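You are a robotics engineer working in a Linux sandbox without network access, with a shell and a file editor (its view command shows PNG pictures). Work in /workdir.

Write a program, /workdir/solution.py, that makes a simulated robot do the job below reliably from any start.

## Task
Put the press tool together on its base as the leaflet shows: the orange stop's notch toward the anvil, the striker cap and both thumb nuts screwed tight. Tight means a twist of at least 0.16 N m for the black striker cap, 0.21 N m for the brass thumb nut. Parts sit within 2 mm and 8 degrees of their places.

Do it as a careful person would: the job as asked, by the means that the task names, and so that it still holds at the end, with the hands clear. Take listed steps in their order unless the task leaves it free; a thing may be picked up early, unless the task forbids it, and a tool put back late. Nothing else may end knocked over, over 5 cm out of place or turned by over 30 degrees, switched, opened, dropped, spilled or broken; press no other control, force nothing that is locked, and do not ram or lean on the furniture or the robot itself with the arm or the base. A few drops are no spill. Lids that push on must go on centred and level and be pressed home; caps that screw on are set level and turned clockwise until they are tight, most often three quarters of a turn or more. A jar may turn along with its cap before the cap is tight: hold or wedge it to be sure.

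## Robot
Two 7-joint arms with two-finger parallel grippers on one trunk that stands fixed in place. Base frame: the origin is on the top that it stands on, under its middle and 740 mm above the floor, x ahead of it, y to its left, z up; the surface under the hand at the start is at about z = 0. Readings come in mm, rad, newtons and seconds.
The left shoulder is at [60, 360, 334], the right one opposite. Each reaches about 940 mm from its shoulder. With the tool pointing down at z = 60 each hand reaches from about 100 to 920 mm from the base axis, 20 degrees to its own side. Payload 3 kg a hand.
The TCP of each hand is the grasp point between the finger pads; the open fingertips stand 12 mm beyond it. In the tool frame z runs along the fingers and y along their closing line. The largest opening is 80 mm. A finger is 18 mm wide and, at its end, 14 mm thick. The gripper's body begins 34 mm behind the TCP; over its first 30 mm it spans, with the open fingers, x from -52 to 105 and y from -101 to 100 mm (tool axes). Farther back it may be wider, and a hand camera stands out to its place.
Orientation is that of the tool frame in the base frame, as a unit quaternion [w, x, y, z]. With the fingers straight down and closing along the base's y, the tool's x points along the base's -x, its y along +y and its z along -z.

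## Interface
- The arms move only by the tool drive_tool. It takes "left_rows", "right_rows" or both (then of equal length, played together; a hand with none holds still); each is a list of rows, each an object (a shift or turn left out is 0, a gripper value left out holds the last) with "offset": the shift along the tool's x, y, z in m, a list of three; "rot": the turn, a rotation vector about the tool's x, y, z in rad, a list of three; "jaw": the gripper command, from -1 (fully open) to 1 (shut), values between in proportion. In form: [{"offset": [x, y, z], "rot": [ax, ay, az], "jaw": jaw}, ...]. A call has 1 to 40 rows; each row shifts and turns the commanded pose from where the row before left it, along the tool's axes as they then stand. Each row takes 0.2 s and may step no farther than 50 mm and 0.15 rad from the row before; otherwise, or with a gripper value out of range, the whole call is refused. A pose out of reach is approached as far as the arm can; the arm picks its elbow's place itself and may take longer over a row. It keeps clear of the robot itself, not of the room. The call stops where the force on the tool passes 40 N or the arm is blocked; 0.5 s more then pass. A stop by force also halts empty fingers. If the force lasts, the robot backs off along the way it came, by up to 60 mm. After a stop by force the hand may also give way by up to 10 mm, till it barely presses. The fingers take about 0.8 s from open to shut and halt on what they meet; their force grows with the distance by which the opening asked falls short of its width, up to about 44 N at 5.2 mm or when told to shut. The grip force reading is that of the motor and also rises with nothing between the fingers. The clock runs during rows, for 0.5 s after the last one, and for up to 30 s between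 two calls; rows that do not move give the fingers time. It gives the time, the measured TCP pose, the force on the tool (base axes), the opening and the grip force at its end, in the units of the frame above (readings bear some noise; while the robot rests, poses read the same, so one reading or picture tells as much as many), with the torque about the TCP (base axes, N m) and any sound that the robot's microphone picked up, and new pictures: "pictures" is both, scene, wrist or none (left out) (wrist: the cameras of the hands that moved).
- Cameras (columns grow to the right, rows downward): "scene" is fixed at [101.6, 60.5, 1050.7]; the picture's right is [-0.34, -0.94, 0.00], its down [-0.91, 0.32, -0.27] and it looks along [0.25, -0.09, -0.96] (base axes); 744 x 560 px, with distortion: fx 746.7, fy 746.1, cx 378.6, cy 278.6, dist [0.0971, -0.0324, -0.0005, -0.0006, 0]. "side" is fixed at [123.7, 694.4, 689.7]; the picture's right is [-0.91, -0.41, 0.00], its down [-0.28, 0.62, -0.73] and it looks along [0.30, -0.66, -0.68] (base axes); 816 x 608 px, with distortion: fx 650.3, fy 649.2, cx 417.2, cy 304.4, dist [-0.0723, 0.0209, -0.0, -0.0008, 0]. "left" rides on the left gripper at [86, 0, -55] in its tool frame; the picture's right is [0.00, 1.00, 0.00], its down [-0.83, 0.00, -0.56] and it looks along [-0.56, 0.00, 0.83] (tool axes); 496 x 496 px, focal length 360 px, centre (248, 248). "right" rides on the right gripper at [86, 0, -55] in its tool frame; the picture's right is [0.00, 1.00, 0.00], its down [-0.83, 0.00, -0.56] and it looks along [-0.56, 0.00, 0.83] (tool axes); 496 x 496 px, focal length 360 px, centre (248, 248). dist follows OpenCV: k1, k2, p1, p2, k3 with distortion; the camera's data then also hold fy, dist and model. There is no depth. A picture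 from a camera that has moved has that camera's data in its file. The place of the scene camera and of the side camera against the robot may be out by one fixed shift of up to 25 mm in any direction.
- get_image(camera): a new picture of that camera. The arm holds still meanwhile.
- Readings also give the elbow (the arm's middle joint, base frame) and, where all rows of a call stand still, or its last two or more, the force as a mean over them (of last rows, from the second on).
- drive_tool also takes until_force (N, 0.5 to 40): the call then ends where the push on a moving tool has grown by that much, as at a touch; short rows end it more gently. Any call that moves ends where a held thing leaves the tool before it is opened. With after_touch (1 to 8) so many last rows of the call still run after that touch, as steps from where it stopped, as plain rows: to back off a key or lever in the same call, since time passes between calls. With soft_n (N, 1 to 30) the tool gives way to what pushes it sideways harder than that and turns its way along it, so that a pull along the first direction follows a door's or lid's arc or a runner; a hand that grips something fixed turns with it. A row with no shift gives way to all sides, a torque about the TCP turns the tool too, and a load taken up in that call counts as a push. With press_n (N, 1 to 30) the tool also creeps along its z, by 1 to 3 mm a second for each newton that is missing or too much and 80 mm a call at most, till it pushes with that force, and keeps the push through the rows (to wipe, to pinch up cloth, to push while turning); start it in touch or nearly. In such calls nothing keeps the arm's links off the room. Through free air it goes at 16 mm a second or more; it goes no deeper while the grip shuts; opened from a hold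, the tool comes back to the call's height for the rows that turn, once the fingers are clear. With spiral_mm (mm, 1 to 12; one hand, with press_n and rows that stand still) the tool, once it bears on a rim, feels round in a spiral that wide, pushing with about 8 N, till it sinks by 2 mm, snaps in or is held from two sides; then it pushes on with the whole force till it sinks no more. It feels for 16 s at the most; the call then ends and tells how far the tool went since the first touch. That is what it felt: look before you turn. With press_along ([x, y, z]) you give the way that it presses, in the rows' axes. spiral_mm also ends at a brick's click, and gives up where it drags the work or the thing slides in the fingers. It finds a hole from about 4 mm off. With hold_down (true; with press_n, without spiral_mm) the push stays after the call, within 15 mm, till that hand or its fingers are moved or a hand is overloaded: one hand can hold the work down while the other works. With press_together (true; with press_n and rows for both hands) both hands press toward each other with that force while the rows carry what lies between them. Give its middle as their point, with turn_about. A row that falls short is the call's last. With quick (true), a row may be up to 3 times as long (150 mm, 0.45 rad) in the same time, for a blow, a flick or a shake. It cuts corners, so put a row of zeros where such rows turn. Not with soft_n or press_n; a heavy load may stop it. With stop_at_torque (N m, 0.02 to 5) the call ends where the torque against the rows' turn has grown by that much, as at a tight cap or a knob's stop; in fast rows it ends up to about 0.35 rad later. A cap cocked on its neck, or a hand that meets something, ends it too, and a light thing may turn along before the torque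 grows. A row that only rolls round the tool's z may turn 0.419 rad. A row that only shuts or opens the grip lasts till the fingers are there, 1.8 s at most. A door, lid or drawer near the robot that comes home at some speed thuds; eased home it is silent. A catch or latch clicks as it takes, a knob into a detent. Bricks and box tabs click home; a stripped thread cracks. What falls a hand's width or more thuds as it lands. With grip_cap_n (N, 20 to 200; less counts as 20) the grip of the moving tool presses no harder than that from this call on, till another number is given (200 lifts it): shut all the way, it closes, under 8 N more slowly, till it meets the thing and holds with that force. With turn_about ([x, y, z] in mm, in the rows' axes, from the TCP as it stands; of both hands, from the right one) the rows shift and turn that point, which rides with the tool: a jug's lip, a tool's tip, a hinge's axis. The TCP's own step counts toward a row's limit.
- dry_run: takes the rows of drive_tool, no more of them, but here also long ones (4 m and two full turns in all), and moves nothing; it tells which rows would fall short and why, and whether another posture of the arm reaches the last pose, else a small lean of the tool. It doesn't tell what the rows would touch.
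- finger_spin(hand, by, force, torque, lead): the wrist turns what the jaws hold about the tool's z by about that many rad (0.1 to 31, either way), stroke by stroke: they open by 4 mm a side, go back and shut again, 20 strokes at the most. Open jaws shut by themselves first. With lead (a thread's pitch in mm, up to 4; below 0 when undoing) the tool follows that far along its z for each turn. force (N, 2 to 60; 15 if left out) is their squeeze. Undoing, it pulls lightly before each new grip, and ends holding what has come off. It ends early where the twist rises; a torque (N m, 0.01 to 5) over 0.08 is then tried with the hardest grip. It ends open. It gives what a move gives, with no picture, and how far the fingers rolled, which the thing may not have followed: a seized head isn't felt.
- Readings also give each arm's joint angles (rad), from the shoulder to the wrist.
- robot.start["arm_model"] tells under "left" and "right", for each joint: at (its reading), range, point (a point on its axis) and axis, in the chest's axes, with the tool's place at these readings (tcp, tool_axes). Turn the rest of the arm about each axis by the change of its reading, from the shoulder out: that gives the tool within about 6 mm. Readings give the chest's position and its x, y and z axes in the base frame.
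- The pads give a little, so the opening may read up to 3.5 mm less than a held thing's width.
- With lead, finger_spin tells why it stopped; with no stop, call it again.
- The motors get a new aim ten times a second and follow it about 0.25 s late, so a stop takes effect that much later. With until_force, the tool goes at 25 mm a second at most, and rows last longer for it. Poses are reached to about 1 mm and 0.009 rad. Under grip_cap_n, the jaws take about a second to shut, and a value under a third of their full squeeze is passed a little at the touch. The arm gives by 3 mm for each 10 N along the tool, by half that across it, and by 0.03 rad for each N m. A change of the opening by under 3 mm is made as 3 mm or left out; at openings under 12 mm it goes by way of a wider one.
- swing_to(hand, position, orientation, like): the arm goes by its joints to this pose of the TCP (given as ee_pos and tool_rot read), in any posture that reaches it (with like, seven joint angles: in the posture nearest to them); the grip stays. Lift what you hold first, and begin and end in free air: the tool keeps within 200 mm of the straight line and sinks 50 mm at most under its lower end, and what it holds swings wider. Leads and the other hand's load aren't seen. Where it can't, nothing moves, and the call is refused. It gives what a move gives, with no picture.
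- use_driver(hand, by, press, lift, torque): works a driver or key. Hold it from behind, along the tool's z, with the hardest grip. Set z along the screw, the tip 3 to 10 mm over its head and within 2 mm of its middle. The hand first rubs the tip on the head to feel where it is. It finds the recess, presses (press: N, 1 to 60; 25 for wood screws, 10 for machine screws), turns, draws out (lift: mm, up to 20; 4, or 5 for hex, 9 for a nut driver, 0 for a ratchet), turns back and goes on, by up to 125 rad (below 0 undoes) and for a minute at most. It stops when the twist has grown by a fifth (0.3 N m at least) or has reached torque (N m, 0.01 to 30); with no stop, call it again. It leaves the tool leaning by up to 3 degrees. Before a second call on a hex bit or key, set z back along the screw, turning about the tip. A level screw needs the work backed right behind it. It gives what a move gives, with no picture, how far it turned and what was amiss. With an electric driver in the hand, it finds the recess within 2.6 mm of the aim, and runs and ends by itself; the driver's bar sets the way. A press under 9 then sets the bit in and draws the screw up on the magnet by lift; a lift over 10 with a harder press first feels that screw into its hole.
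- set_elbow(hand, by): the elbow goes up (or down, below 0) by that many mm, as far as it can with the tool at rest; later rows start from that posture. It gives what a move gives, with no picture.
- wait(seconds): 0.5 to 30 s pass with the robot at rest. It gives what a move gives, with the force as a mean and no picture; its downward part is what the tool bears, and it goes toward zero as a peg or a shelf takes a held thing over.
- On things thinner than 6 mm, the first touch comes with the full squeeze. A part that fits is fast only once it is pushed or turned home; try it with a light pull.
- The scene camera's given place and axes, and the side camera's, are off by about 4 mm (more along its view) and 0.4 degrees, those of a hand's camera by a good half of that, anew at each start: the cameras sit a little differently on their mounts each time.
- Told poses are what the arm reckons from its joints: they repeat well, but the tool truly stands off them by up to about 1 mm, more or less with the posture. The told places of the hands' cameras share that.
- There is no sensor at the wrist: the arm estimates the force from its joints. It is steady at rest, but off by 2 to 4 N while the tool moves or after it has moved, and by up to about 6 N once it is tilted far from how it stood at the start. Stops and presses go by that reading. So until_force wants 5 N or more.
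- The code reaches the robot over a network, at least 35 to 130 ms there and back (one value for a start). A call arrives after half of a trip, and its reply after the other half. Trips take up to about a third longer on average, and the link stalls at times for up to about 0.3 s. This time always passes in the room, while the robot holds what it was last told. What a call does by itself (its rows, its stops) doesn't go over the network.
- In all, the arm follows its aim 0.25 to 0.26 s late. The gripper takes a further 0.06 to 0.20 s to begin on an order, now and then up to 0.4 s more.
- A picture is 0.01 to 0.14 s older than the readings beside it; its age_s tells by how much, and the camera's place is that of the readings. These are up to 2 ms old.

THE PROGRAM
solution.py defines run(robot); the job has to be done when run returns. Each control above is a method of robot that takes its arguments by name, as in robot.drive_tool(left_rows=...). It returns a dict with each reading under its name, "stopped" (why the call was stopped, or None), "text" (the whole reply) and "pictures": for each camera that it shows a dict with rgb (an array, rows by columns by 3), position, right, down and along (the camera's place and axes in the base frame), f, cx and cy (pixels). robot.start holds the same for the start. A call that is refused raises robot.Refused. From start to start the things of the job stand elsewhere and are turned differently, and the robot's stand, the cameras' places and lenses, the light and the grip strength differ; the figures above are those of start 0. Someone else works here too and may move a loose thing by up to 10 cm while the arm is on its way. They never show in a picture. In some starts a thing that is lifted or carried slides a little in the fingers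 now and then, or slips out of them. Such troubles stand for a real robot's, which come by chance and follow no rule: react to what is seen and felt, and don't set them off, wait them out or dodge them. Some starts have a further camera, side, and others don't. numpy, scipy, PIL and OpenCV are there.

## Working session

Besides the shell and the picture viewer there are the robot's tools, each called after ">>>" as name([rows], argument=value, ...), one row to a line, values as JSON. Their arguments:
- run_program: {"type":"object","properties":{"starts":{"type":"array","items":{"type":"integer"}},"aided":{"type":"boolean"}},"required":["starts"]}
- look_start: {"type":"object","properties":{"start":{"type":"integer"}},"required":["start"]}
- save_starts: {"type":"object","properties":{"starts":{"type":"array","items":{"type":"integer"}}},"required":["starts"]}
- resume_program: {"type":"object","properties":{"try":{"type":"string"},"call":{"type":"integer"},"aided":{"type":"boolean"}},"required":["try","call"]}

Start 0 reads:
time: 0.0
left_ee_pos: [584.2, 280.4, 271.4]
left_tool_rot: [0.0, 0.0, 1.0, 0.0]
left_ft_force: [0.0, 0.0, 0.0]
left_torque: [0.0, 0.0, 0.0]
left_finger_gap: 80.0
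left_grip_force: 0.0
left_joint angles: [0.087, 0.019, 0.065, 2.211, -0.002, 0.911, 0.152]
left_elbow: [148.1, 347.1, 648.0]
right_ee_pos: [622.8, -263.1, 346.8]
right_tool_rot: [0.0, 0.0, 1.0, 0.0]
right_ft_force: [0.0, 0.0, 0.0]
right_torque: [0.0, 0.0, 0.0]
right_finger_gap: 80.0
right_grip_force: 0.1
right_joint angles: [0.087, 0.059, 0.084, 1.957, -0.005, 1.126, 0.175]
right_elbow: [160.0, -344.0, 644.9]
chest position: [0.0, -0.0, 334.0]
chest axes: [[1.0, 0.0004, 0.0], [-0.0004, 1.0, 0.0], [0.0, 0.0, 1.0]]
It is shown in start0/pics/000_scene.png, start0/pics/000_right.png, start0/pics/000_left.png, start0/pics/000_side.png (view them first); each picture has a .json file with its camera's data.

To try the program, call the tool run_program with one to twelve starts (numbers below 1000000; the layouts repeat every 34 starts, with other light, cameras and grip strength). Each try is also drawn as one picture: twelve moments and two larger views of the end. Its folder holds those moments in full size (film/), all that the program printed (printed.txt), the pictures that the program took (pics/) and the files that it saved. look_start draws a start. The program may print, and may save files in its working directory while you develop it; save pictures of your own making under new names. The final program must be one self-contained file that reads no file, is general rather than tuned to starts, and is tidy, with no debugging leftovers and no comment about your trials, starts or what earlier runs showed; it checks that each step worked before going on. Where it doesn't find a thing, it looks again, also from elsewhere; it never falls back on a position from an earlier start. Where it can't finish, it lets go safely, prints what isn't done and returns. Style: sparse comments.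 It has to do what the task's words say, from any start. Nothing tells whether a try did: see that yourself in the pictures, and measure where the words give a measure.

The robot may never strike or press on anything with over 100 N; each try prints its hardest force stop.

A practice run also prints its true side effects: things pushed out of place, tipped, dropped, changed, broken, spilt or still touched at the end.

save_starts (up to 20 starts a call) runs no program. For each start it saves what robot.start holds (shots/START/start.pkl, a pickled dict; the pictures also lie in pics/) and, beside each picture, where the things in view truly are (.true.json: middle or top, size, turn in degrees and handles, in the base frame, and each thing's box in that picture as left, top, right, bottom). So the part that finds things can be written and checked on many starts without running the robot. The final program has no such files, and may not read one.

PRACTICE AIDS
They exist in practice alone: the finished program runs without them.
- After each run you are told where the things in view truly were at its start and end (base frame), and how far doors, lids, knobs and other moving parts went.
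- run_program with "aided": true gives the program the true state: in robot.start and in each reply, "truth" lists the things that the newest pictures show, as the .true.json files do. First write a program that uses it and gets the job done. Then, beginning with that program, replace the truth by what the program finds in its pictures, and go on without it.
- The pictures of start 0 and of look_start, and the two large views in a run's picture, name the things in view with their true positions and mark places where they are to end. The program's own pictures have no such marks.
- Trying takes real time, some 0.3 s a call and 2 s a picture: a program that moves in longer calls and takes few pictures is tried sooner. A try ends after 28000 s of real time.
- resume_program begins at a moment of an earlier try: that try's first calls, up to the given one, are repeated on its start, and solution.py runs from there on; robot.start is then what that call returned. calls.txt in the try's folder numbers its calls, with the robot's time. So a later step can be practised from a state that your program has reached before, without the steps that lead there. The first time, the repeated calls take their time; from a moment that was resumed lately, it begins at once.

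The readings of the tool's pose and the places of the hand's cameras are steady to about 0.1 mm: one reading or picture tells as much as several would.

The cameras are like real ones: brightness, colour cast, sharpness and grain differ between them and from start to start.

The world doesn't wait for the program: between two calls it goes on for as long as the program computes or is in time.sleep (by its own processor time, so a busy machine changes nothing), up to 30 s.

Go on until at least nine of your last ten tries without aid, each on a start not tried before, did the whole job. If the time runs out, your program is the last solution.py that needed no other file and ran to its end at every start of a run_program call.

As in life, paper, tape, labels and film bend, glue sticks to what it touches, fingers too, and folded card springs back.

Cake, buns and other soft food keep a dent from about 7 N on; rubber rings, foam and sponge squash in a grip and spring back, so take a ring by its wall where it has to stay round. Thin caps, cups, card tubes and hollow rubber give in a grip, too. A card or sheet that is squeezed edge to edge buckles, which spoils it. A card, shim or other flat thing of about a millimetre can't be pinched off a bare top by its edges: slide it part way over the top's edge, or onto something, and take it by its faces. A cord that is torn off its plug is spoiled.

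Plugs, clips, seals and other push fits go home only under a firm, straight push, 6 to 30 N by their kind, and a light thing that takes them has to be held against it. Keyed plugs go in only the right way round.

```bash
cd /workdir; ls -laR . | head -50; cat start0/pics/*.json; nproc; free -g; python3 -V; python3 -c "import cv2, scipy, numpy; print(cv2.__version__, scipy.__version__, numpy.__version__)"
```

```text
.:
total 16
drwxr-xr-x  4 agent agent 4096 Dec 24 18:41 .
drwxr-xr-x 22 root  root  4096 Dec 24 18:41 ..
drwxr-xr-x  2 agent agent 4096 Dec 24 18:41 pics
drwxr-xr-x  3 agent agent 4096 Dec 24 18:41 start0

./pics:
total 8
drwxr-xr-x 2 agent agent 4096 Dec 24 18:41 .
drwxr-xr-x 4 agent agent 4096 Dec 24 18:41 ..

./start0:
total 12
drwxr-xr-x 3 agent agent 4096 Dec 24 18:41 .
drwxr-xr-x 4 agent agent 4096 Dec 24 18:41 ..
drwxr-xr-x 2 agent agent 4096 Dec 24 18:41 pics

./start0/pics:
total 1992
drwxr-xr-x 2 agent agent   4096 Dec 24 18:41 .
drwxr-xr-x 3 agent agent   4096 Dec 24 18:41 ..
-rw-r--r-- 1 agent agent    191 Jan  1  1970 000_left.json
-rw-r--r-- 1 agent agent 318254 Jan  1  1970 000_left.png
-rw-r--r-- 1 agent agent    194 Jan  1  1970 000_right.json
-rw-r--r-- 1 agent agent 312849 Jan  1  1970 000_right.png
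-rw-r--r-- 1 agent agent    276 Jan  1  1970 000_scene.json
-rw-r--r-- 1 agent agent 625655 Jan  1  1970 000_scene.png
-rw-r--r-- 1 agent agent    271 Jan  1  1970 000_side.json
-rw-r--r-- 1 agent agent 750636 Jan  1  1970 000_side.png
{"position": [497.3, 280.2, 326.1], "right": [-0.0016, 1.0, -0.0006], "down": [0.827, 0.0017, 0.5621], "along": [0.5621, 0.0004, -0.827], "f": 359.8, "cx": 248.0, "cy": 248.0, "age_s": 0.038}{"position": [538.0, -263.1, 401.7], "right": [-0.0017, 1.0, -0.0004], "down": [0.8267, 0.0017, 0.5626], "along": [0.5626, 0.0006, -0.8267], "f": 359.8, "cx": 248.0, "cy": 248.0, "age_s": 0.018}{"position": [101.6, 60.5, 1050.7], "right": [-0.3351, -0.9422, 0.0], "down": [-0.9082, 0.3229, -0.2663], "along": [0.2509, -0.0892, -0.9639], "f": 746.7, "cx": 378.6, "cy": 278.6, "fy": 746.1, "dist": [0.0971, -0.0324, -0.0005, -0.0006, 0], "model": "radial", "age_s": 0.034}{"position": [123.7, 694.4, 689.7], "right": [-0.9103, -0.4139, 0.0], "down": [-0.2828, 0.622, -0.7302], "along": [0.3022, -0.6647, -0.6833], "f": 650.3, "cx": 417.2, "cy": 304.4, "fy": 649.2, "dist": [-0.0723, 0.0209, -0.0, -0.0008, 0], "model": "radial", "age_s": 0.03}2
               total        used        free      shared  buff/cache   available
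Mem:               3           0           3           0           0           3
Swap:              0           0           0
Python 3.13.15
4.12.0 1.16.1 2.3.5
```

View /workdir/start0/pics/000_scene.png

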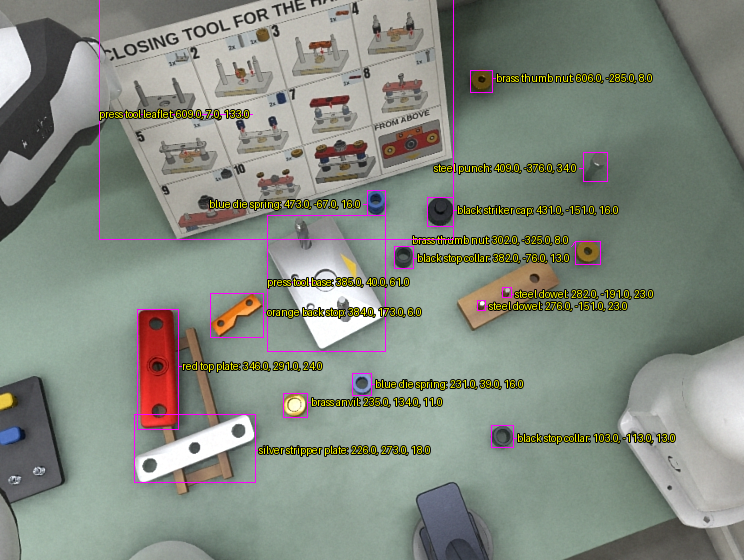

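View /workdir/start0/pics/000_right.png

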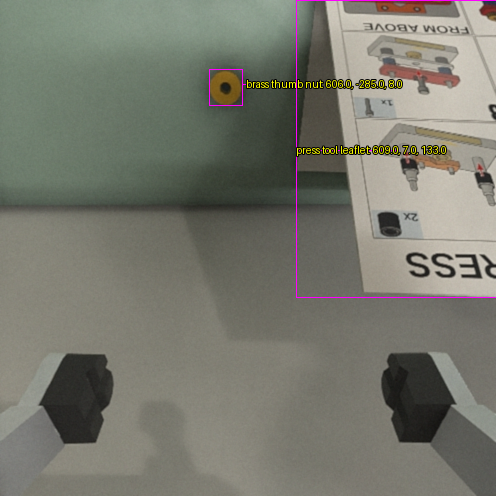

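View /workdir/start0/pics/000_left.png

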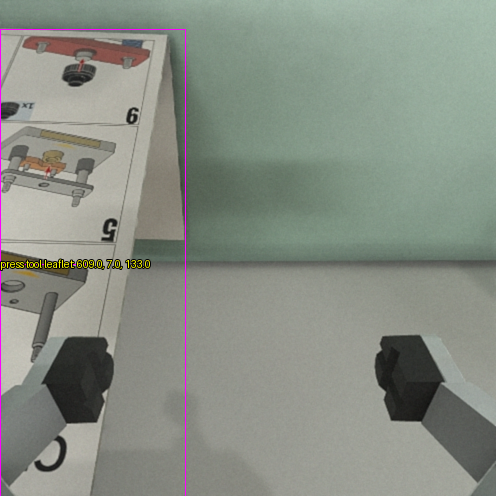

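View /workdir/start0/pics/000_side.png

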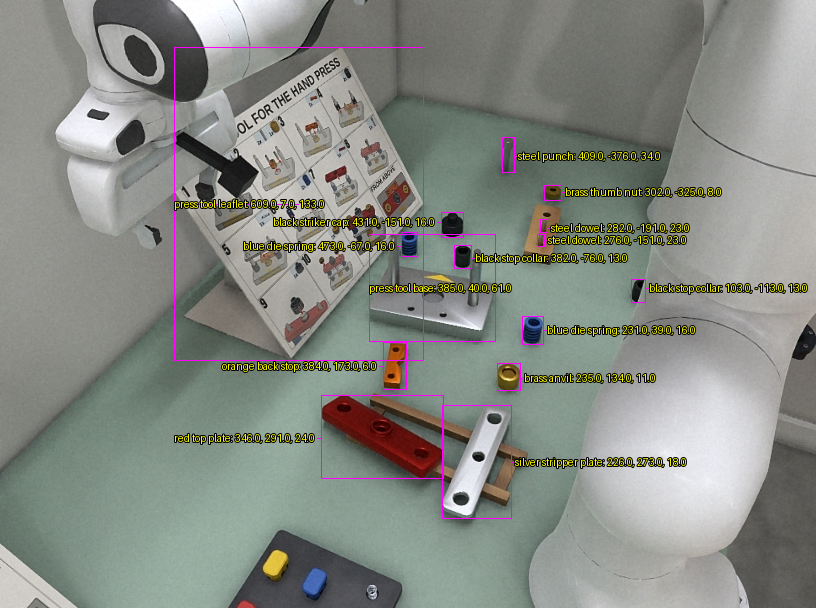

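>>> save_starts(starts=[0,1,2,3,4,5,6,7,8,9,10,11,12,13,14,15,16,17,18,19])

```text
shots/0: start.pkl, pics/000_scene.true.json, pics/000_right.true.json, pics/000_left.true.json, pics/000_side.true.json
shots/1: start.pkl, pics/000_scene.true.json, pics/000_right.true.json, pics/000_left.true.json, pics/000_side.true.json
shots/2: start.pkl, pics/000_scene.true.json, pics/000_right.true.json, pics/000_left.true.json, pics/000_side.true.json
shots/3: start.pkl, pics/000_scene.true.json, pics/000_right.true.json, pics/000_left.true.json, pics/000_side.true.json
shots/4: start.pkl, pics/000_scene.true.json, pics/000_right.true.json, pics/000_left.true.json, pics/000_side.true.json
shots/5: start.pkl, pics/000_scene.true.json, pics/000_right.true.json, pics/000_left.true.json, pics/000_side.true.json
shots/6: start.pkl, pics/000_scene.true.json, pics/000_right.true.json, pics/000_left.true.json, pics/000_side.true.json
shots/7: start.pkl, pics/000_scene.true.json, pics/000_right.true.json, pics/000_left.true.json, pics/000_side.true.json
shots/8: start.pkl, pics/000_scene.true.json, pics/000_right.true.json, pics/000_left.true.json, pics/000_side.true.json
shots/9: start.pkl, pics/000_scene.true.json, pics/000_right.true.json, pics/000_left.true.json, pics/000_side.true.json
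shots/10: start.pkl, pics/000_scene.true.json, pics/000_right.true.json, pics/000_left.true.json, pics/000_side.true.json
shots/11: start.pkl, pics/000_scene.true.json, pics/000_right.true.json, pics/000_left.true.json, pics/000_side.true.json
shots/12: start.pkl, pics/000_scene.true.json, pics/000_right.true.json, pics/000_left.true.json, pics/000_side.true.json
shots/13: start.pkl, pics/000_scene.true.json, pics/000_right.true.json, pics/000_left.true.json, pics/000_side.true.json
shots/14: start.pkl, pics/000_scene.true.json, pics/000_right.true.json, pics/000_left.true.json, pics/000_side.true.json
shots/15: start.pkl, pics/000_scene.true.json, pics/000_right.true.json, pics/000_left.true.json, pics/000_side.true.json
shots/16: start.pkl, pics/000_scene.true.json, pics/000_right.true.json, pics/000_left.true.json, pics/000_side.true.json
shots/17: start.pkl, pics/000_scene.true.json, pics/000_right.true.json, pics/000_left.true.json, pics/000_side.true.json
shots/18: start.pkl, pics/000_scene.true.json, pics/000_right.true.json, pics/000_left.true.json, pics/000_side.true.json
shots/19: start.pkl, pics/000_scene.true.json, pics/000_right.true.json, pics/000_left.true.json, pics/000_side.true.json
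```

```bash
cd /workdir; ls -R shots | head -30; cat shots/0/pics/*scene.true.json 2>/dev/null || find . -name "*.true.json" | head
```

```text
shots:
0
1
10
11
12
13
14
15
16
17
18
19
2
3
4
5
6
7
8
9

shots/0:
pics
start.pkl

shots/0/pics:
000_left.json
000_left.png
000_left.true.json
{"time_s": 0.0, "things": [{"name": "press tool base", "centre": [385.0, 40.0, 61.0], "size": [170.0, 104.0, 122.0], "yaw": 9.0, "tilt": 0, "foot_top_z": [0.0, 122.0], "box": [267, 215, 385, 351]}, {"name": "brass anvil", "centre": [235.0, 134.0, 11.0], "size": [30.0, 30.0, 22.0], "yaw": 51.0, "tilt": 0, "foot_top_z": [0.0, 22.0], "box": [283, 393, 307, 417]}, {"name": "steel dowel", "centre": [276.0, -151.0, 23.0], "size": [8.0, 8.0, 34.0], "yaw": -82.0, "tilt": 0, "foot_top_z": [6.0, 40.0], "box": [477, 300, 485, 310]}, {"name": "steel dowel", "centre": [282.0, -191.0, 23.0], "size": [8.0, 8.0, 34.0], "yaw": -82.0, "tilt": 0, "foot_top_z": [6.0, 40.0], "box": [502, 287, 511, 297]}, {"name": "orange back stop", "centre": [384.0, 173.0, 6.0], "size": [72.0, 22.0, 12.0], "yaw": -72.0, "tilt": 0, "foot_top_z": [0.0, 12.0], "box": [210, 293, 263, 337]}, {"name": "black stop collar", "centre": [382.0, -76.0, 13.0], "size": [26.0, 26.0, 26.0], "yaw": 141.0, "tilt": 0, "foot_top_z": [0.0, 26.0], "box": [394, 246, 413, 268]}, {"name": "blue die spring", "centre": [473.0, -67.0, 16.0], "size": [26.0, 26.0, 32.0], "yaw": 160.0, "tilt": 0, "foot_top_z": [0.0, 32.0], "box": [367, 190, 385, 215]}, {"name": "black stop collar", "centre": [103.0, -113.0, 13.0], "size": [26.0, 26.0, 26.0], "yaw": 34.0, "tilt": 0, "foot_top_z": [0.0, 26.0], "box": [491, 425, 513, 447]}, {"name": "blue die spring", "centre": [231.0, 39.0, 16.0], "size": [26.0, 26.0, 32.0], "yaw": -14.0, "tilt": 0, "foot_top_z": [0.0, 32.0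], "box": [352, 373, 371, 395]}, {"name": "silver stripper plate", "centre": [226.0, 273.0, 18.0], "size": [156.0, 36.0, 8.0], "yaw": -89.0, "tilt": 0, "foot_top_z": [14.0, 22.0], "box": [134, 414, 255, 482]}, {"name": "red top plate", "centre": [346.0, 291.0, 24.0], "size": [160.0, 46.0, 20.0], "yaw": -12.0, "tilt": 17, "foot_top_z": [3.0, 44.0], "box": [137, 309, 178, 429]}, {"name": "steel punch", "centre": [409.0, -376.0, 34.0], "size": [20.0, 20.0, 67.0], "yaw": -122.0, "tilt": 0, "foot_top_z": [0.0, 67.0], "box": [583, 152, 607, 181]}, {"name": "black striker cap", "centre": [431.0, -151.0, 16.0], "size": [38.0, 38.0, 32.0], "yaw": 139.0, "tilt": 0, "foot_top_z": [0.0, 32.0], "box": [427, 197, 453, 226]}, {"name": "brass thumb nut", "centre": [302.0, -325.0, 8.0], "size": [32.0, 32.0, 16.0], "yaw": 110.0, "tilt": 0, "foot_top_z": [0.0, 16.0], "box": [575, 241, 600, 264]}, {"name": "brass thumb nut", "centre": [606.0, -285.0, 8.0], "size": [32.0, 32.0, 16.0], "yaw": -69.0, "tilt": 0, "foot_top_z": [0.0, 16.0], "box": [470, 70, 492, 92]}, {"name": "press tool leaflet", "centre": [609.0, 7.0, 133.0], "size": [420.0, 193.0, 265.0], "yaw": -92.0, "tilt": 0, "foot_top_z": [0.0, 265.0], "box": [99, -11, 453, 239]}]}
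```

>>> save_starts(starts=[20,21,22,23,24,25,26,27,28,29,30,31,32,33])

```text
shots/20: start.pkl, pics/000_scene.true.json, pics/000_right.true.json, pics/000_left.true.json, pics/000_side.true.json
shots/21: start.pkl, pics/000_scene.true.json, pics/000_right.true.json, pics/000_left.true.json, pics/000_side.true.json
shots/22: start.pkl, pics/000_scene.true.json, pics/000_right.true.json, pics/000_left.true.json, pics/000_side.true.json
shots/23: start.pkl, pics/000_scene.true.json, pics/000_right.true.json, pics/000_left.true.json, pics/000_side.true.json
shots/24: start.pkl, pics/000_scene.true.json, pics/000_right.true.json, pics/000_left.true.json, pics/000_side.true.json
shots/25: start.pkl, pics/000_scene.true.json, pics/000_right.true.json, pics/000_left.true.json, pics/000_side.true.json
shots/26: start.pkl, pics/000_scene.true.json, pics/000_right.true.json, pics/000_left.true.json, pics/000_side.true.json
shots/27: start.pkl, pics/000_scene.true.json, pics/000_right.true.json, pics/000_left.true.json, pics/000_side.true.json
shots/28: start.pkl, pics/000_scene.true.json, pics/000_right.true.json, pics/000_left.true.json, pics/000_side.true.json
shots/29: start.pkl, pics/000_scene.true.json, pics/000_right.true.json, pics/000_left.true.json, pics/000_side.true.json
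shots/30: start.pkl, pics/000_scene.true.json, pics/000_right.true.json, pics/000_left.true.json, pics/000_side.true.json
shots/31: start.pkl, pics/000_scene.true.json, pics/000_right.true.json, pics/000_left.true.json, pics/000_side.true.json
shots/32: start.pkl, pics/000_scene.true.json, pics/000_right.true.json, pics/000_left.true.json, pics/000_side.true.json
shots/33: start.pkl, pics/000_scene.true.json, pics/000_right.true.json, pics/000_left.true.json, pics/000_side.true.json
```

```bash
cd /workdir; cat > /tmp/a.py <<'E'
import pickle, json, numpy as np
d=pickle.load(open('shots/0/start.pkl','rb'))
for k,v in d.items():
    if k=='pictures':
        for c,p in v.items(): print(c,{a:(b if a!='rgb' else b.shape) for a,b in p.items()})
    else: print(k, repr(v))
E
python3 /tmp/a.py; pip list 2>/dev/null; which gcc g++ cc
```

```text
stopped None
text 'time: 0.0\nleft_ee_pos: [584.2, 280.4, 271.4]\nleft_tool_rot: [0.0, 0.0, 1.0, 0.0]\nleft_ft_force: [0.0, 0.0, 0.0]\nleft_torque: [0.0, 0.0, 0.0]\nleft_finger_gap: 80.0\nleft_grip_force: 0.0\nleft_joint angles: [0.087, 0.019, 0.065, 2.211, -0.002, 0.911, 0.152]\nleft_elbow: [148.1, 347.1, 648.0]\nright_ee_pos: [622.8, -263.1, 346.8]\nright_tool_rot: [0.0, 0.0, 1.0, 0.0]\nright_ft_force: [0.0, 0.0, 0.0]\nright_torque: [0.0, 0.0, 0.0]\nright_finger_gap: 80.0\nright_grip_force: 0.1\nright_joint angles: [0.087, 0.059, 0.084, 1.957, -0.005, 1.126, 0.175]\nright_elbow: [160.0, -344.0, 644.9]\nchest position: [0.0, -0.0, 334.0]\nchest axes: [[1.0, 0.0004, 0.0], [-0.0004, 1.0, 0.0], [0.0, 0.0, 1.0]]'
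time 0.0
left_ee_pos [584.2, 280.4, 271.4]
left_tool_rot [0.0, 0.0, 1.0, 0.0]
left_ft_force [0.0, 0.0, 0.0]
left_torque [0.0, 0.0, 0.0]
left_finger_gap 80.0
left_grip_force 0.0
left_joint angles [0.087, 0.019, 0.065, 2.211, -0.002, 0.911, 0.152]
left_elbow [148.1, 347.1, 648.0]
right_ee_pos [622.8, -263.1, 346.8]
right_tool_rot [0.0, 0.0, 1.0, 0.0]
right_ft_force [0.0, 0.0, 0.0]
right_torque [0.0, 0.0, 0.0]
right_finger_gap 80.0
right_grip_force 0.1
right_joint angles [0.087, 0.059, 0.084, 1.957, -0.005, 1.126, 0.175]
right_elbow [160.0, -344.0, 644.9]
chest position [0.0, -0.0, 334.0]
chest axes [[1.0, 0.0004, 0.0], [-0.0004, 1.0, 0.0], [0.0, 0.0, 1.0]]
scene {'position': array([ 101.6,   60.5, 1050.7]), 'right': array([-0.3351, -0.9422,  0.    ]), 'down': array([-0.9082,  0.3229, -0.2663]), 'along': array([ 0.2509, -0.0892, -0.9639]), 'f': 746.7, 'cx': 378.6, 'cy': 278.6, 'fy': 746.1, 'dist': array([ 0.0971, -0.0324, -0.0005, -0.0006,  0.    ]), 'model': 'radial', 'age_s': 0.034, 'rgb': (560, 744, 3)}
right {'position': array([ 538. , -263.1,  401.7]), 'right': array([-1.7e-03,  1.0e+00, -4.0e-04]), 'down': array([0.8267, 0.0017, 0.5626]), 'along': array([ 5.626e-01,  6.000e-04, -8.267e-01]), 'f': 359.8, 'cx': 248.0, 'cy': 248.0, 'age_s': 0.018, 'rgb': (496, 496, 3)}
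left {'position': array([497.3, 280.2, 326.1]), 'right': array([-1.6e-03,  1.0e+00, -6.0e-04]), 'down': array([0.827 , 0.0017, 0.5621]), 'along': array([ 5.621e-01,  4.000e-04, -8.270e-01]), 'f': 359.8, 'cx': 248.0, 'cy': 248.0, 'age_s': 0.038, 'rgb': (496, 496, 3)}
side {'position': array([123.7, 694.4, 689.7]), 'right': array([-0.9103, -0.4139,  0.    ]), 'down': array([-0.2828,  0.622 , -0.7302]), 'along': array([ 0.3022, -0.6647, -0.6833]), 'f': 650.3, 'cx': 417.2, 'cy': 304.4, 'fy': 649.2, 'dist': array([-0.0723,  0.0209, -0.    , -0.0008,  0.    ]), 'model': 'radial', 'age_s': 0.03, 'rgb': (608, 816, 3)}
arm_model {'left': {'at': [0.08639, 0.01937, 0.06458, 2.21081, -0.00105, 0.91176, 0.15132], 'range': [[-2.86234, 2.86234], [-1.72788, 1.72788], [-2.86234, 2.86234], [0.10472, 3.03687], [-2.86234, 2.86234], [-0.57596, 3.12414], [-3.64774, 2.07694]], 'point': [[60.0, 360.0, 0.0], [60.0, 360.0, 0.0], [66.1, 359.5, 316.0], [147.6, 347.1, 314.4], [497.6, 293.6, 144.3], [497.6, 293.6, 144.3], [584.6, 280.3, 37.3]], 'axis': [[0.0, 0.0, -1.0], [0.0863, 0.9963, 0.0], [-0.0193, 0.0017, -0.9998], [0.1504, 0.9886, -0.0013], [-0.7812, 0.1197, 0.6127], [0.151, 0.9885, -0.0005], [0.0005, 0.0004, 1.0]], 'slides': [False, False, False, False, False, False, False], 'tcp': [584.5, 280.2, -62.7], 'tool_axes': [[-1.0, 0.0002, 0.0005], [0.0002, 1.0, -0.0004], [-0.0005, -0.0004, -1.0]]}, 'right': {'at': [0.08744, 0.05864, 0.0843, 1.95721, -0.00559, 1.12609, 0.17436], 'range': [[-2.86234, 2.86234], [-1.72788, 1.72788], [-2.86234, 2.86234], [0.10472, 3.03687], [-2.86234, 2.86234], [-0.57596, 3.12414], [-3.64774, 2.07694]], 'point': [[60.0, -360.0, 0.0], [60.0, -360.0, 0.0], [78.4, -358.4, 315.5], [159.6, -344.3, 310.7], [536.0, -278.6, 219.9], [536.0, -278.6, 219.9], [622.7, -263.4, 112.9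]], 'axis': [[0.0, 0.0, 1.0], [-0.0874, 0.9962, 0.0], [0.0584, 0.0051, 0.9983], [-0.1707, 0.9853, 0.0049], [0.8891, 0.1562, -0.4303], [-0.1731, 0.9849, -0.0001], [0.0, -0.0001, -1.0]], 'slides': [False, False, False, False, False, False, False], 'tcp': [622.7, -263.4, 12.9], 'tool_axes': [[-1.0, 0.0003, 0.0], [0.0003, 1.0, -0.0001], [0.0, -0.0001, -1.0]]}}which: no gcc in (/usr/local/sbin:/usr/local/bin:/usr/sbin:/usr/bin:/sbin:/bin)
which: no g++ in (/usr/local/sbin:/usr/local/bin:/usr/sbin:/usr/bin:/sbin:/bin)
which: no cc in (/usr/local/sbin:/usr/local/bin:/usr/sbin:/usr/bin:/sbin:/bin)
```

```bash
cd /workdir; mkdir -p dev view; cat > dev/sheet.py <<'E'
import pickle, json, numpy as np, cv2
for k in range(0,34,6):
    ims=[]
    for s in range(k,min(k+6,34)):
        d=pickle.load(open(f'shots/{s}/start.pkl','rb'))
        im=d['pictures']['scene']['rgb'][:,:,::-1].copy()
        print(s, im.shape, list(d['pictures']), np.round(d['pictures']['scene']['position']), round(d['pictures']['scene']['f']), d['left_ee_pos'], d['right_ee_pos'], d['chest position'], d['chest axes'][0], d['arm_model']['left']['point'][0])
        im=cv2.resize(im,(744,560))
        cv2.putText(im,str(s),(10,30),0,1,(0,0,255),2)
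        ims.append(im)
    while len(ims)<6: ims.append(ims[0]*0)
    cv2.imwrite(f'view/sheet{k}.png',np.vstack([np.hstack(ims[:3]),np.hstack(ims[3:])]))
E
python3 dev/sheet.py; python3 -c "
import pkgutil
print(sorted(m.name for m in pkgutil.iter_modules() if 'site-packages' in str(m.module_finder)))"
```

```text
0 (560, 744, 3) ['scene', 'right', 'left', 'side'] [ 102.   60. 1051.] 747 [584.2, 280.4, 271.4] [622.8, -263.1, 346.8] [0.0, -0.0, 334.0] [1.0, 0.0004, 0.0] [60.0, 360.0, 0.0]
1 (560, 744, 3) ['scene', 'right', 'left', 'side'] [  32.  105. 1084.] 638 [536.6, 153.3, 354.9] [502.4, -317.3, 308.3] [0.1, -0.0, 333.8] [1.0, 0.0004, 0.0] [60.0, 360.0, 0.0]
2 (560, 744, 3) ['scene', 'right', 'left', 'side'] [-119.  -67.  873.] 328 [564.0, -7.3, 260.7] [68.8, -780.2, 339.6] [-0.0, -0.2, 333.9] [1.0, 0.0004, 0.0] [60.0, 360.0, 0.0]
3 (560, 744, 3) ['scene', 'right', 'left', 'side'] [-36. 114. 999.] 747 [512.4, 284.0, 346.5] [463.3, -141.5, 249.6] [0.0, -0.0, 333.9] [1.0, 0.0, 0.0] [60.0, 360.0, 0.0]
4 (560, 744, 3) ['scene', 'right', 'left', 'side'] [ -77.  -22. 1098.] 747 [552.4, 92.5, 269.2] [573.0, -359.8, 268.4] [-0.1, 0.1, 334.0] [1.0, 0.0, 0.0] [60.0, 360.0, 0.0]
5 (560, 744, 3) ['scene', 'right', 'left', 'side'] [  53.   96. 1114.] 668 [533.2, 218.5, 326.6] [664.6, -193.1, 301.4] [0.1, -0.1, 334.0] [1.0, 0.0, 0.0] [60.0, 360.0, 0.0]
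6 (560, 744, 3) ['scene', 'right', 'left', 'side'] [  27. -180. 1041.] 680 [557.6, -46.3, 329.6] [384.5, -513.3, 317.2] [0.0, -0.0, 333.9] [1.0, 0.0004, 0.0] [60.0, 360.0, 0.0]
7 (560, 744, 3) ['scene', 'right', 'left', 'side'] [  35.  -19. 1082.] 516 [628.8, 101.9, 292.4] [480.2, -360.9, 301.6] [-0.1, 0.0, 334.1] [1.0, 0.0004, 0.0] [60.0, 360.0, 0.0]
8 (560, 744, 3) ['scene', 'right', 'left', 'side'] [  60.  -11. 1110.] 616 [538.9, 308.6, 248.8] [483.9, -185.1, 299.6] [-0.0, -0.0, 334.0] [1.0, 0.0004, 0.0] [60.0, 360.0, 0.0]
9 (560, 744, 3) ['scene', 'right', 'left', 'side'] [119. 126. 975.] 617 [513.3, 144.3, 345.7] [599.6, -258.2, 271.5] [0.0, -0.0, 334.0] [1.0, 0.0, 0.0] [60.0, 360.0, 0.0]
10 (560, 744, 3) ['scene', 'right', 'left', 'side'] [  86.  -26. 1049.] 578 [499.5, 253.1, 249.2] [602.1, -280.8, 279.2] [-0.1, 0.1, 334.0] [1.0, 0.0, 0.0] [60.0, 360.0, 0.0]
11 (560, 744, 3) ['scene', 'right', 'left', 'side'] [-118. -222. 1458.] 747 [590.0, -42.5, 319.1] [68.7, -779.8, 357.3] [-0.1, 0.2, 334.0] [1.0, 0.0, 0.0] [60.0, 360.0, 0.0]
12 (560, 744, 3) ['scene', 'right', 'left', 'side'] [ -39.   98. 1003.] 524 [565.8, 41.4, 277.6] [416.6, -346.2, 317.5] [-0.1, -0.0, 334.0] [1.0, 0.0004, 0.0] [60.0, 360.0, 0.0]
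13 (560, 744, 3) ['scene', 'right', 'left', 'side'] [-165.  233. 1325.] 747 [579.3, 142.7, 268.8] [442.4, -334.9, 258.2] [0.2, 0.1, 334.0] [1.0, 0.0004, 0.0] [60.0, 360.0, 0.0]
14 (560, 744, 3) ['scene', 'right', 'left', 'side'] [ 596. -496. 1008.] 626 [540.9, -94.8, 357.2] [308.3, -416.4, 346.4] [-0.0, -0.0, 333.9] [1.0, 0.0004, 0.0] [60.0, 360.0, 0.0]
15 (560, 744, 3) ['scene', 'right', 'left', 'side'] [-108.  -58.  872.] 294 [476.2, -93.4, 355.5] [68.7, -779.4, 259.3] [-0.1, -0.0, 334.2] [1.0, 0.0004, 0.0] [60.0, 360.0, 0.0]
16 (560, 744, 3) ['scene', 'right', 'left', 'side'] [ -21.   37. 1005.] 484 [551.8, -96.2, 284.8] [425.1, -522.6, 321.3] [0.1, 0.2, 333.9] [1.0, 0.0004, 0.0] [60.0, 360.0, 0.0]
17 (560, 744, 3) ['scene', 'right', 'left', 'side'] [1.000e+00 9.800e+01 1.043e+03] 578 [603.8, 34.8, 321.0] [508.9, -423.4, 342.3] [-0.0, -0.0, 334.1] [1.0, 0.0004, 0.0] [60.0, 360.0, 0.0]
18 (560, 744, 3) ['scene', 'right', 'left', 'side'] [ 162.  290. 1397.] 747 [475.9, 314.5, 327.9] [522.9, -217.1, 273.5] [-0.2, 0.0, 334.0] [1.0, 0.0004, 0.0] [60.0, 360.0, 0.0]
19 (560, 744, 3) ['scene', 'right', 'left', 'side'] [ 234.  -82. 1104.] 611 [508.5, -100.1, 338.1] [410.2, -485.2, 358.0] [-0.1, -0.1, 334.0] [1.0, 0.0004, 0.0] [60.0, 360.0, 0.0]
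20 (560, 744, 3) ['scene', 'right', 'left', 'side'] [  53.   42. 1014.] 558 [613.1, 122.6, 334.1] [501.3, -263.8, 327.3] [0.1, 0.1, 334.0] [1.0, 0.0, 0.0] [60.0, 360.0, 0.0]
21 (560, 744, 3) ['scene', 'right', 'left', 'side'] [  65.  -11. 1081.] 528 [566.4, -64.9, 351.7] [433.8, -506.7, 327.1] [-0.3, 0.1, 334.0] [1.0, 0.0004, 0.0] [60.0, 360.0, 0.0]
22 (560, 744, 3) ['scene', 'right', 'left', 'side'] [ -9. 108. 982.] 638 [596.1, 234.6, 302.0] [507.2, -179.7, 265.6] [-0.1, -0.0, 334.0] [1.0, 0.0004, 0.0] [60.0, 360.0, 0.0]
23 (560, 744, 3) ['scene', 'right', 'left', 'side'] [ 120.  -42. 1088.] 731 [570.6, 219.8, 268.2] [601.7, -295.9, 271.3] [-0.1, 0.1, 334.0] [1.0, 0.0, 0.0] [60.0, 360.0, 0.0]
24 (560, 744, 3) ['scene', 'right', 'left', 'side'] [  55.   71. 1095.] 568 [656.9, 129.3, 308.5] [501.2, -309.8, 296.7] [0.0, 0.1, 334.1] [1.0, 0.0004, 0.0] [60.0, 360.0, 0.0]
25 (560, 744, 3) ['scene', 'right', 'left', 'side'] [  73.   92. 1025.] 483 [597.7, -1.3, 311.5] [368.7, -454.8, 334.0] [-0.0, 0.1, 334.0] [1.0, 0.0004, 0.0] [60.0, 360.0, 0.0]
26 (560, 744, 3) ['scene', 'right', 'left', 'side'] [ 68. -64. 991.] 740 [511.1, 303.7, 283.0] [494.2, -172.6, 291.2] [-0.0, -0.1, 333.9] [1.0, 0.0004, 0.0] [60.0, 360.0, 0.0]
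27 (560, 744, 3) ['scene', 'right', 'left', 'side'] [  41.   -8. 1026.] 697 [556.4, 67.4, 276.3] [458.6, -320.2, 305.4] [-0.0, 0.2, 333.9] [1.0, 0.0004, 0.0] [60.0, 360.0, 0.0]
28 (560, 744, 3) ['scene', 'right', 'left', 'side'] [  12. -217. 1005.] 489 [595.7, 207.2, 281.6] [458.3, -307.7, 282.3] [-0.3, -0.1, 333.9] [1.0, 0.0, 0.0] [60.0, 360.0, 0.0]
29 (560, 744, 3) ['scene', 'right', 'left', 'side'] [  18.  -35. 1046.] 595 [652.3, -45.3, 259.8] [417.4, -456.8, 358.0] [0.3, -0.1, 334.1] [1.0, 0.0004, 0.0] [60.0, 360.0, 0.0]
30 (560, 744, 3) ['scene', 'right', 'left', 'side'] [-93. -39. 872.] 288 [484.6, -21.8, 346.1] [472.0, -488.5, 358.3] [-0.2, -0.1, 334.1] [1.0, 0.0004, 0.0] [60.0, 360.0, 0.0]
31 (560, 744, 3) ['scene', 'right', 'left', 'side'] [ -54.   64. 1065.] 640 [624.0, 186.3, 279.8] [549.6, -268.0, 331.3] [0.1, 0.3, 334.2] [1.0, 0.0004, 0.0] [60.0, 360.0, 0.0]
32 (560, 744, 3) ['scene', 'right', 'left', 'side'] [  48.  224. 1079.] 598 [554.8, 147.0, 354.3] [402.4, -338.7, 270.7] [-0.1, -0.0, 334.1] [1.0, 0.0004, 0.0] [60.0, 360.0, 0.0]
33 (560, 744, 3) ['scene', 'right', 'left', 'side'] [ -42. -166. 1039.] 747 [484.8, -18.1, 265.2] [324.7, -429.0, 357.3] [-0.1, 0.1, 334.0] [1.0, 0.0004, 0.0] [60.0, 360.0, 0.0]
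['OpenGL', 'PIL', 'absl', 'etils', 'fsspec', 'glfw', 'importlib_resources', 'mujoco', 'numpy', 'scipy', 'typing_extensions', 'zipp']
```

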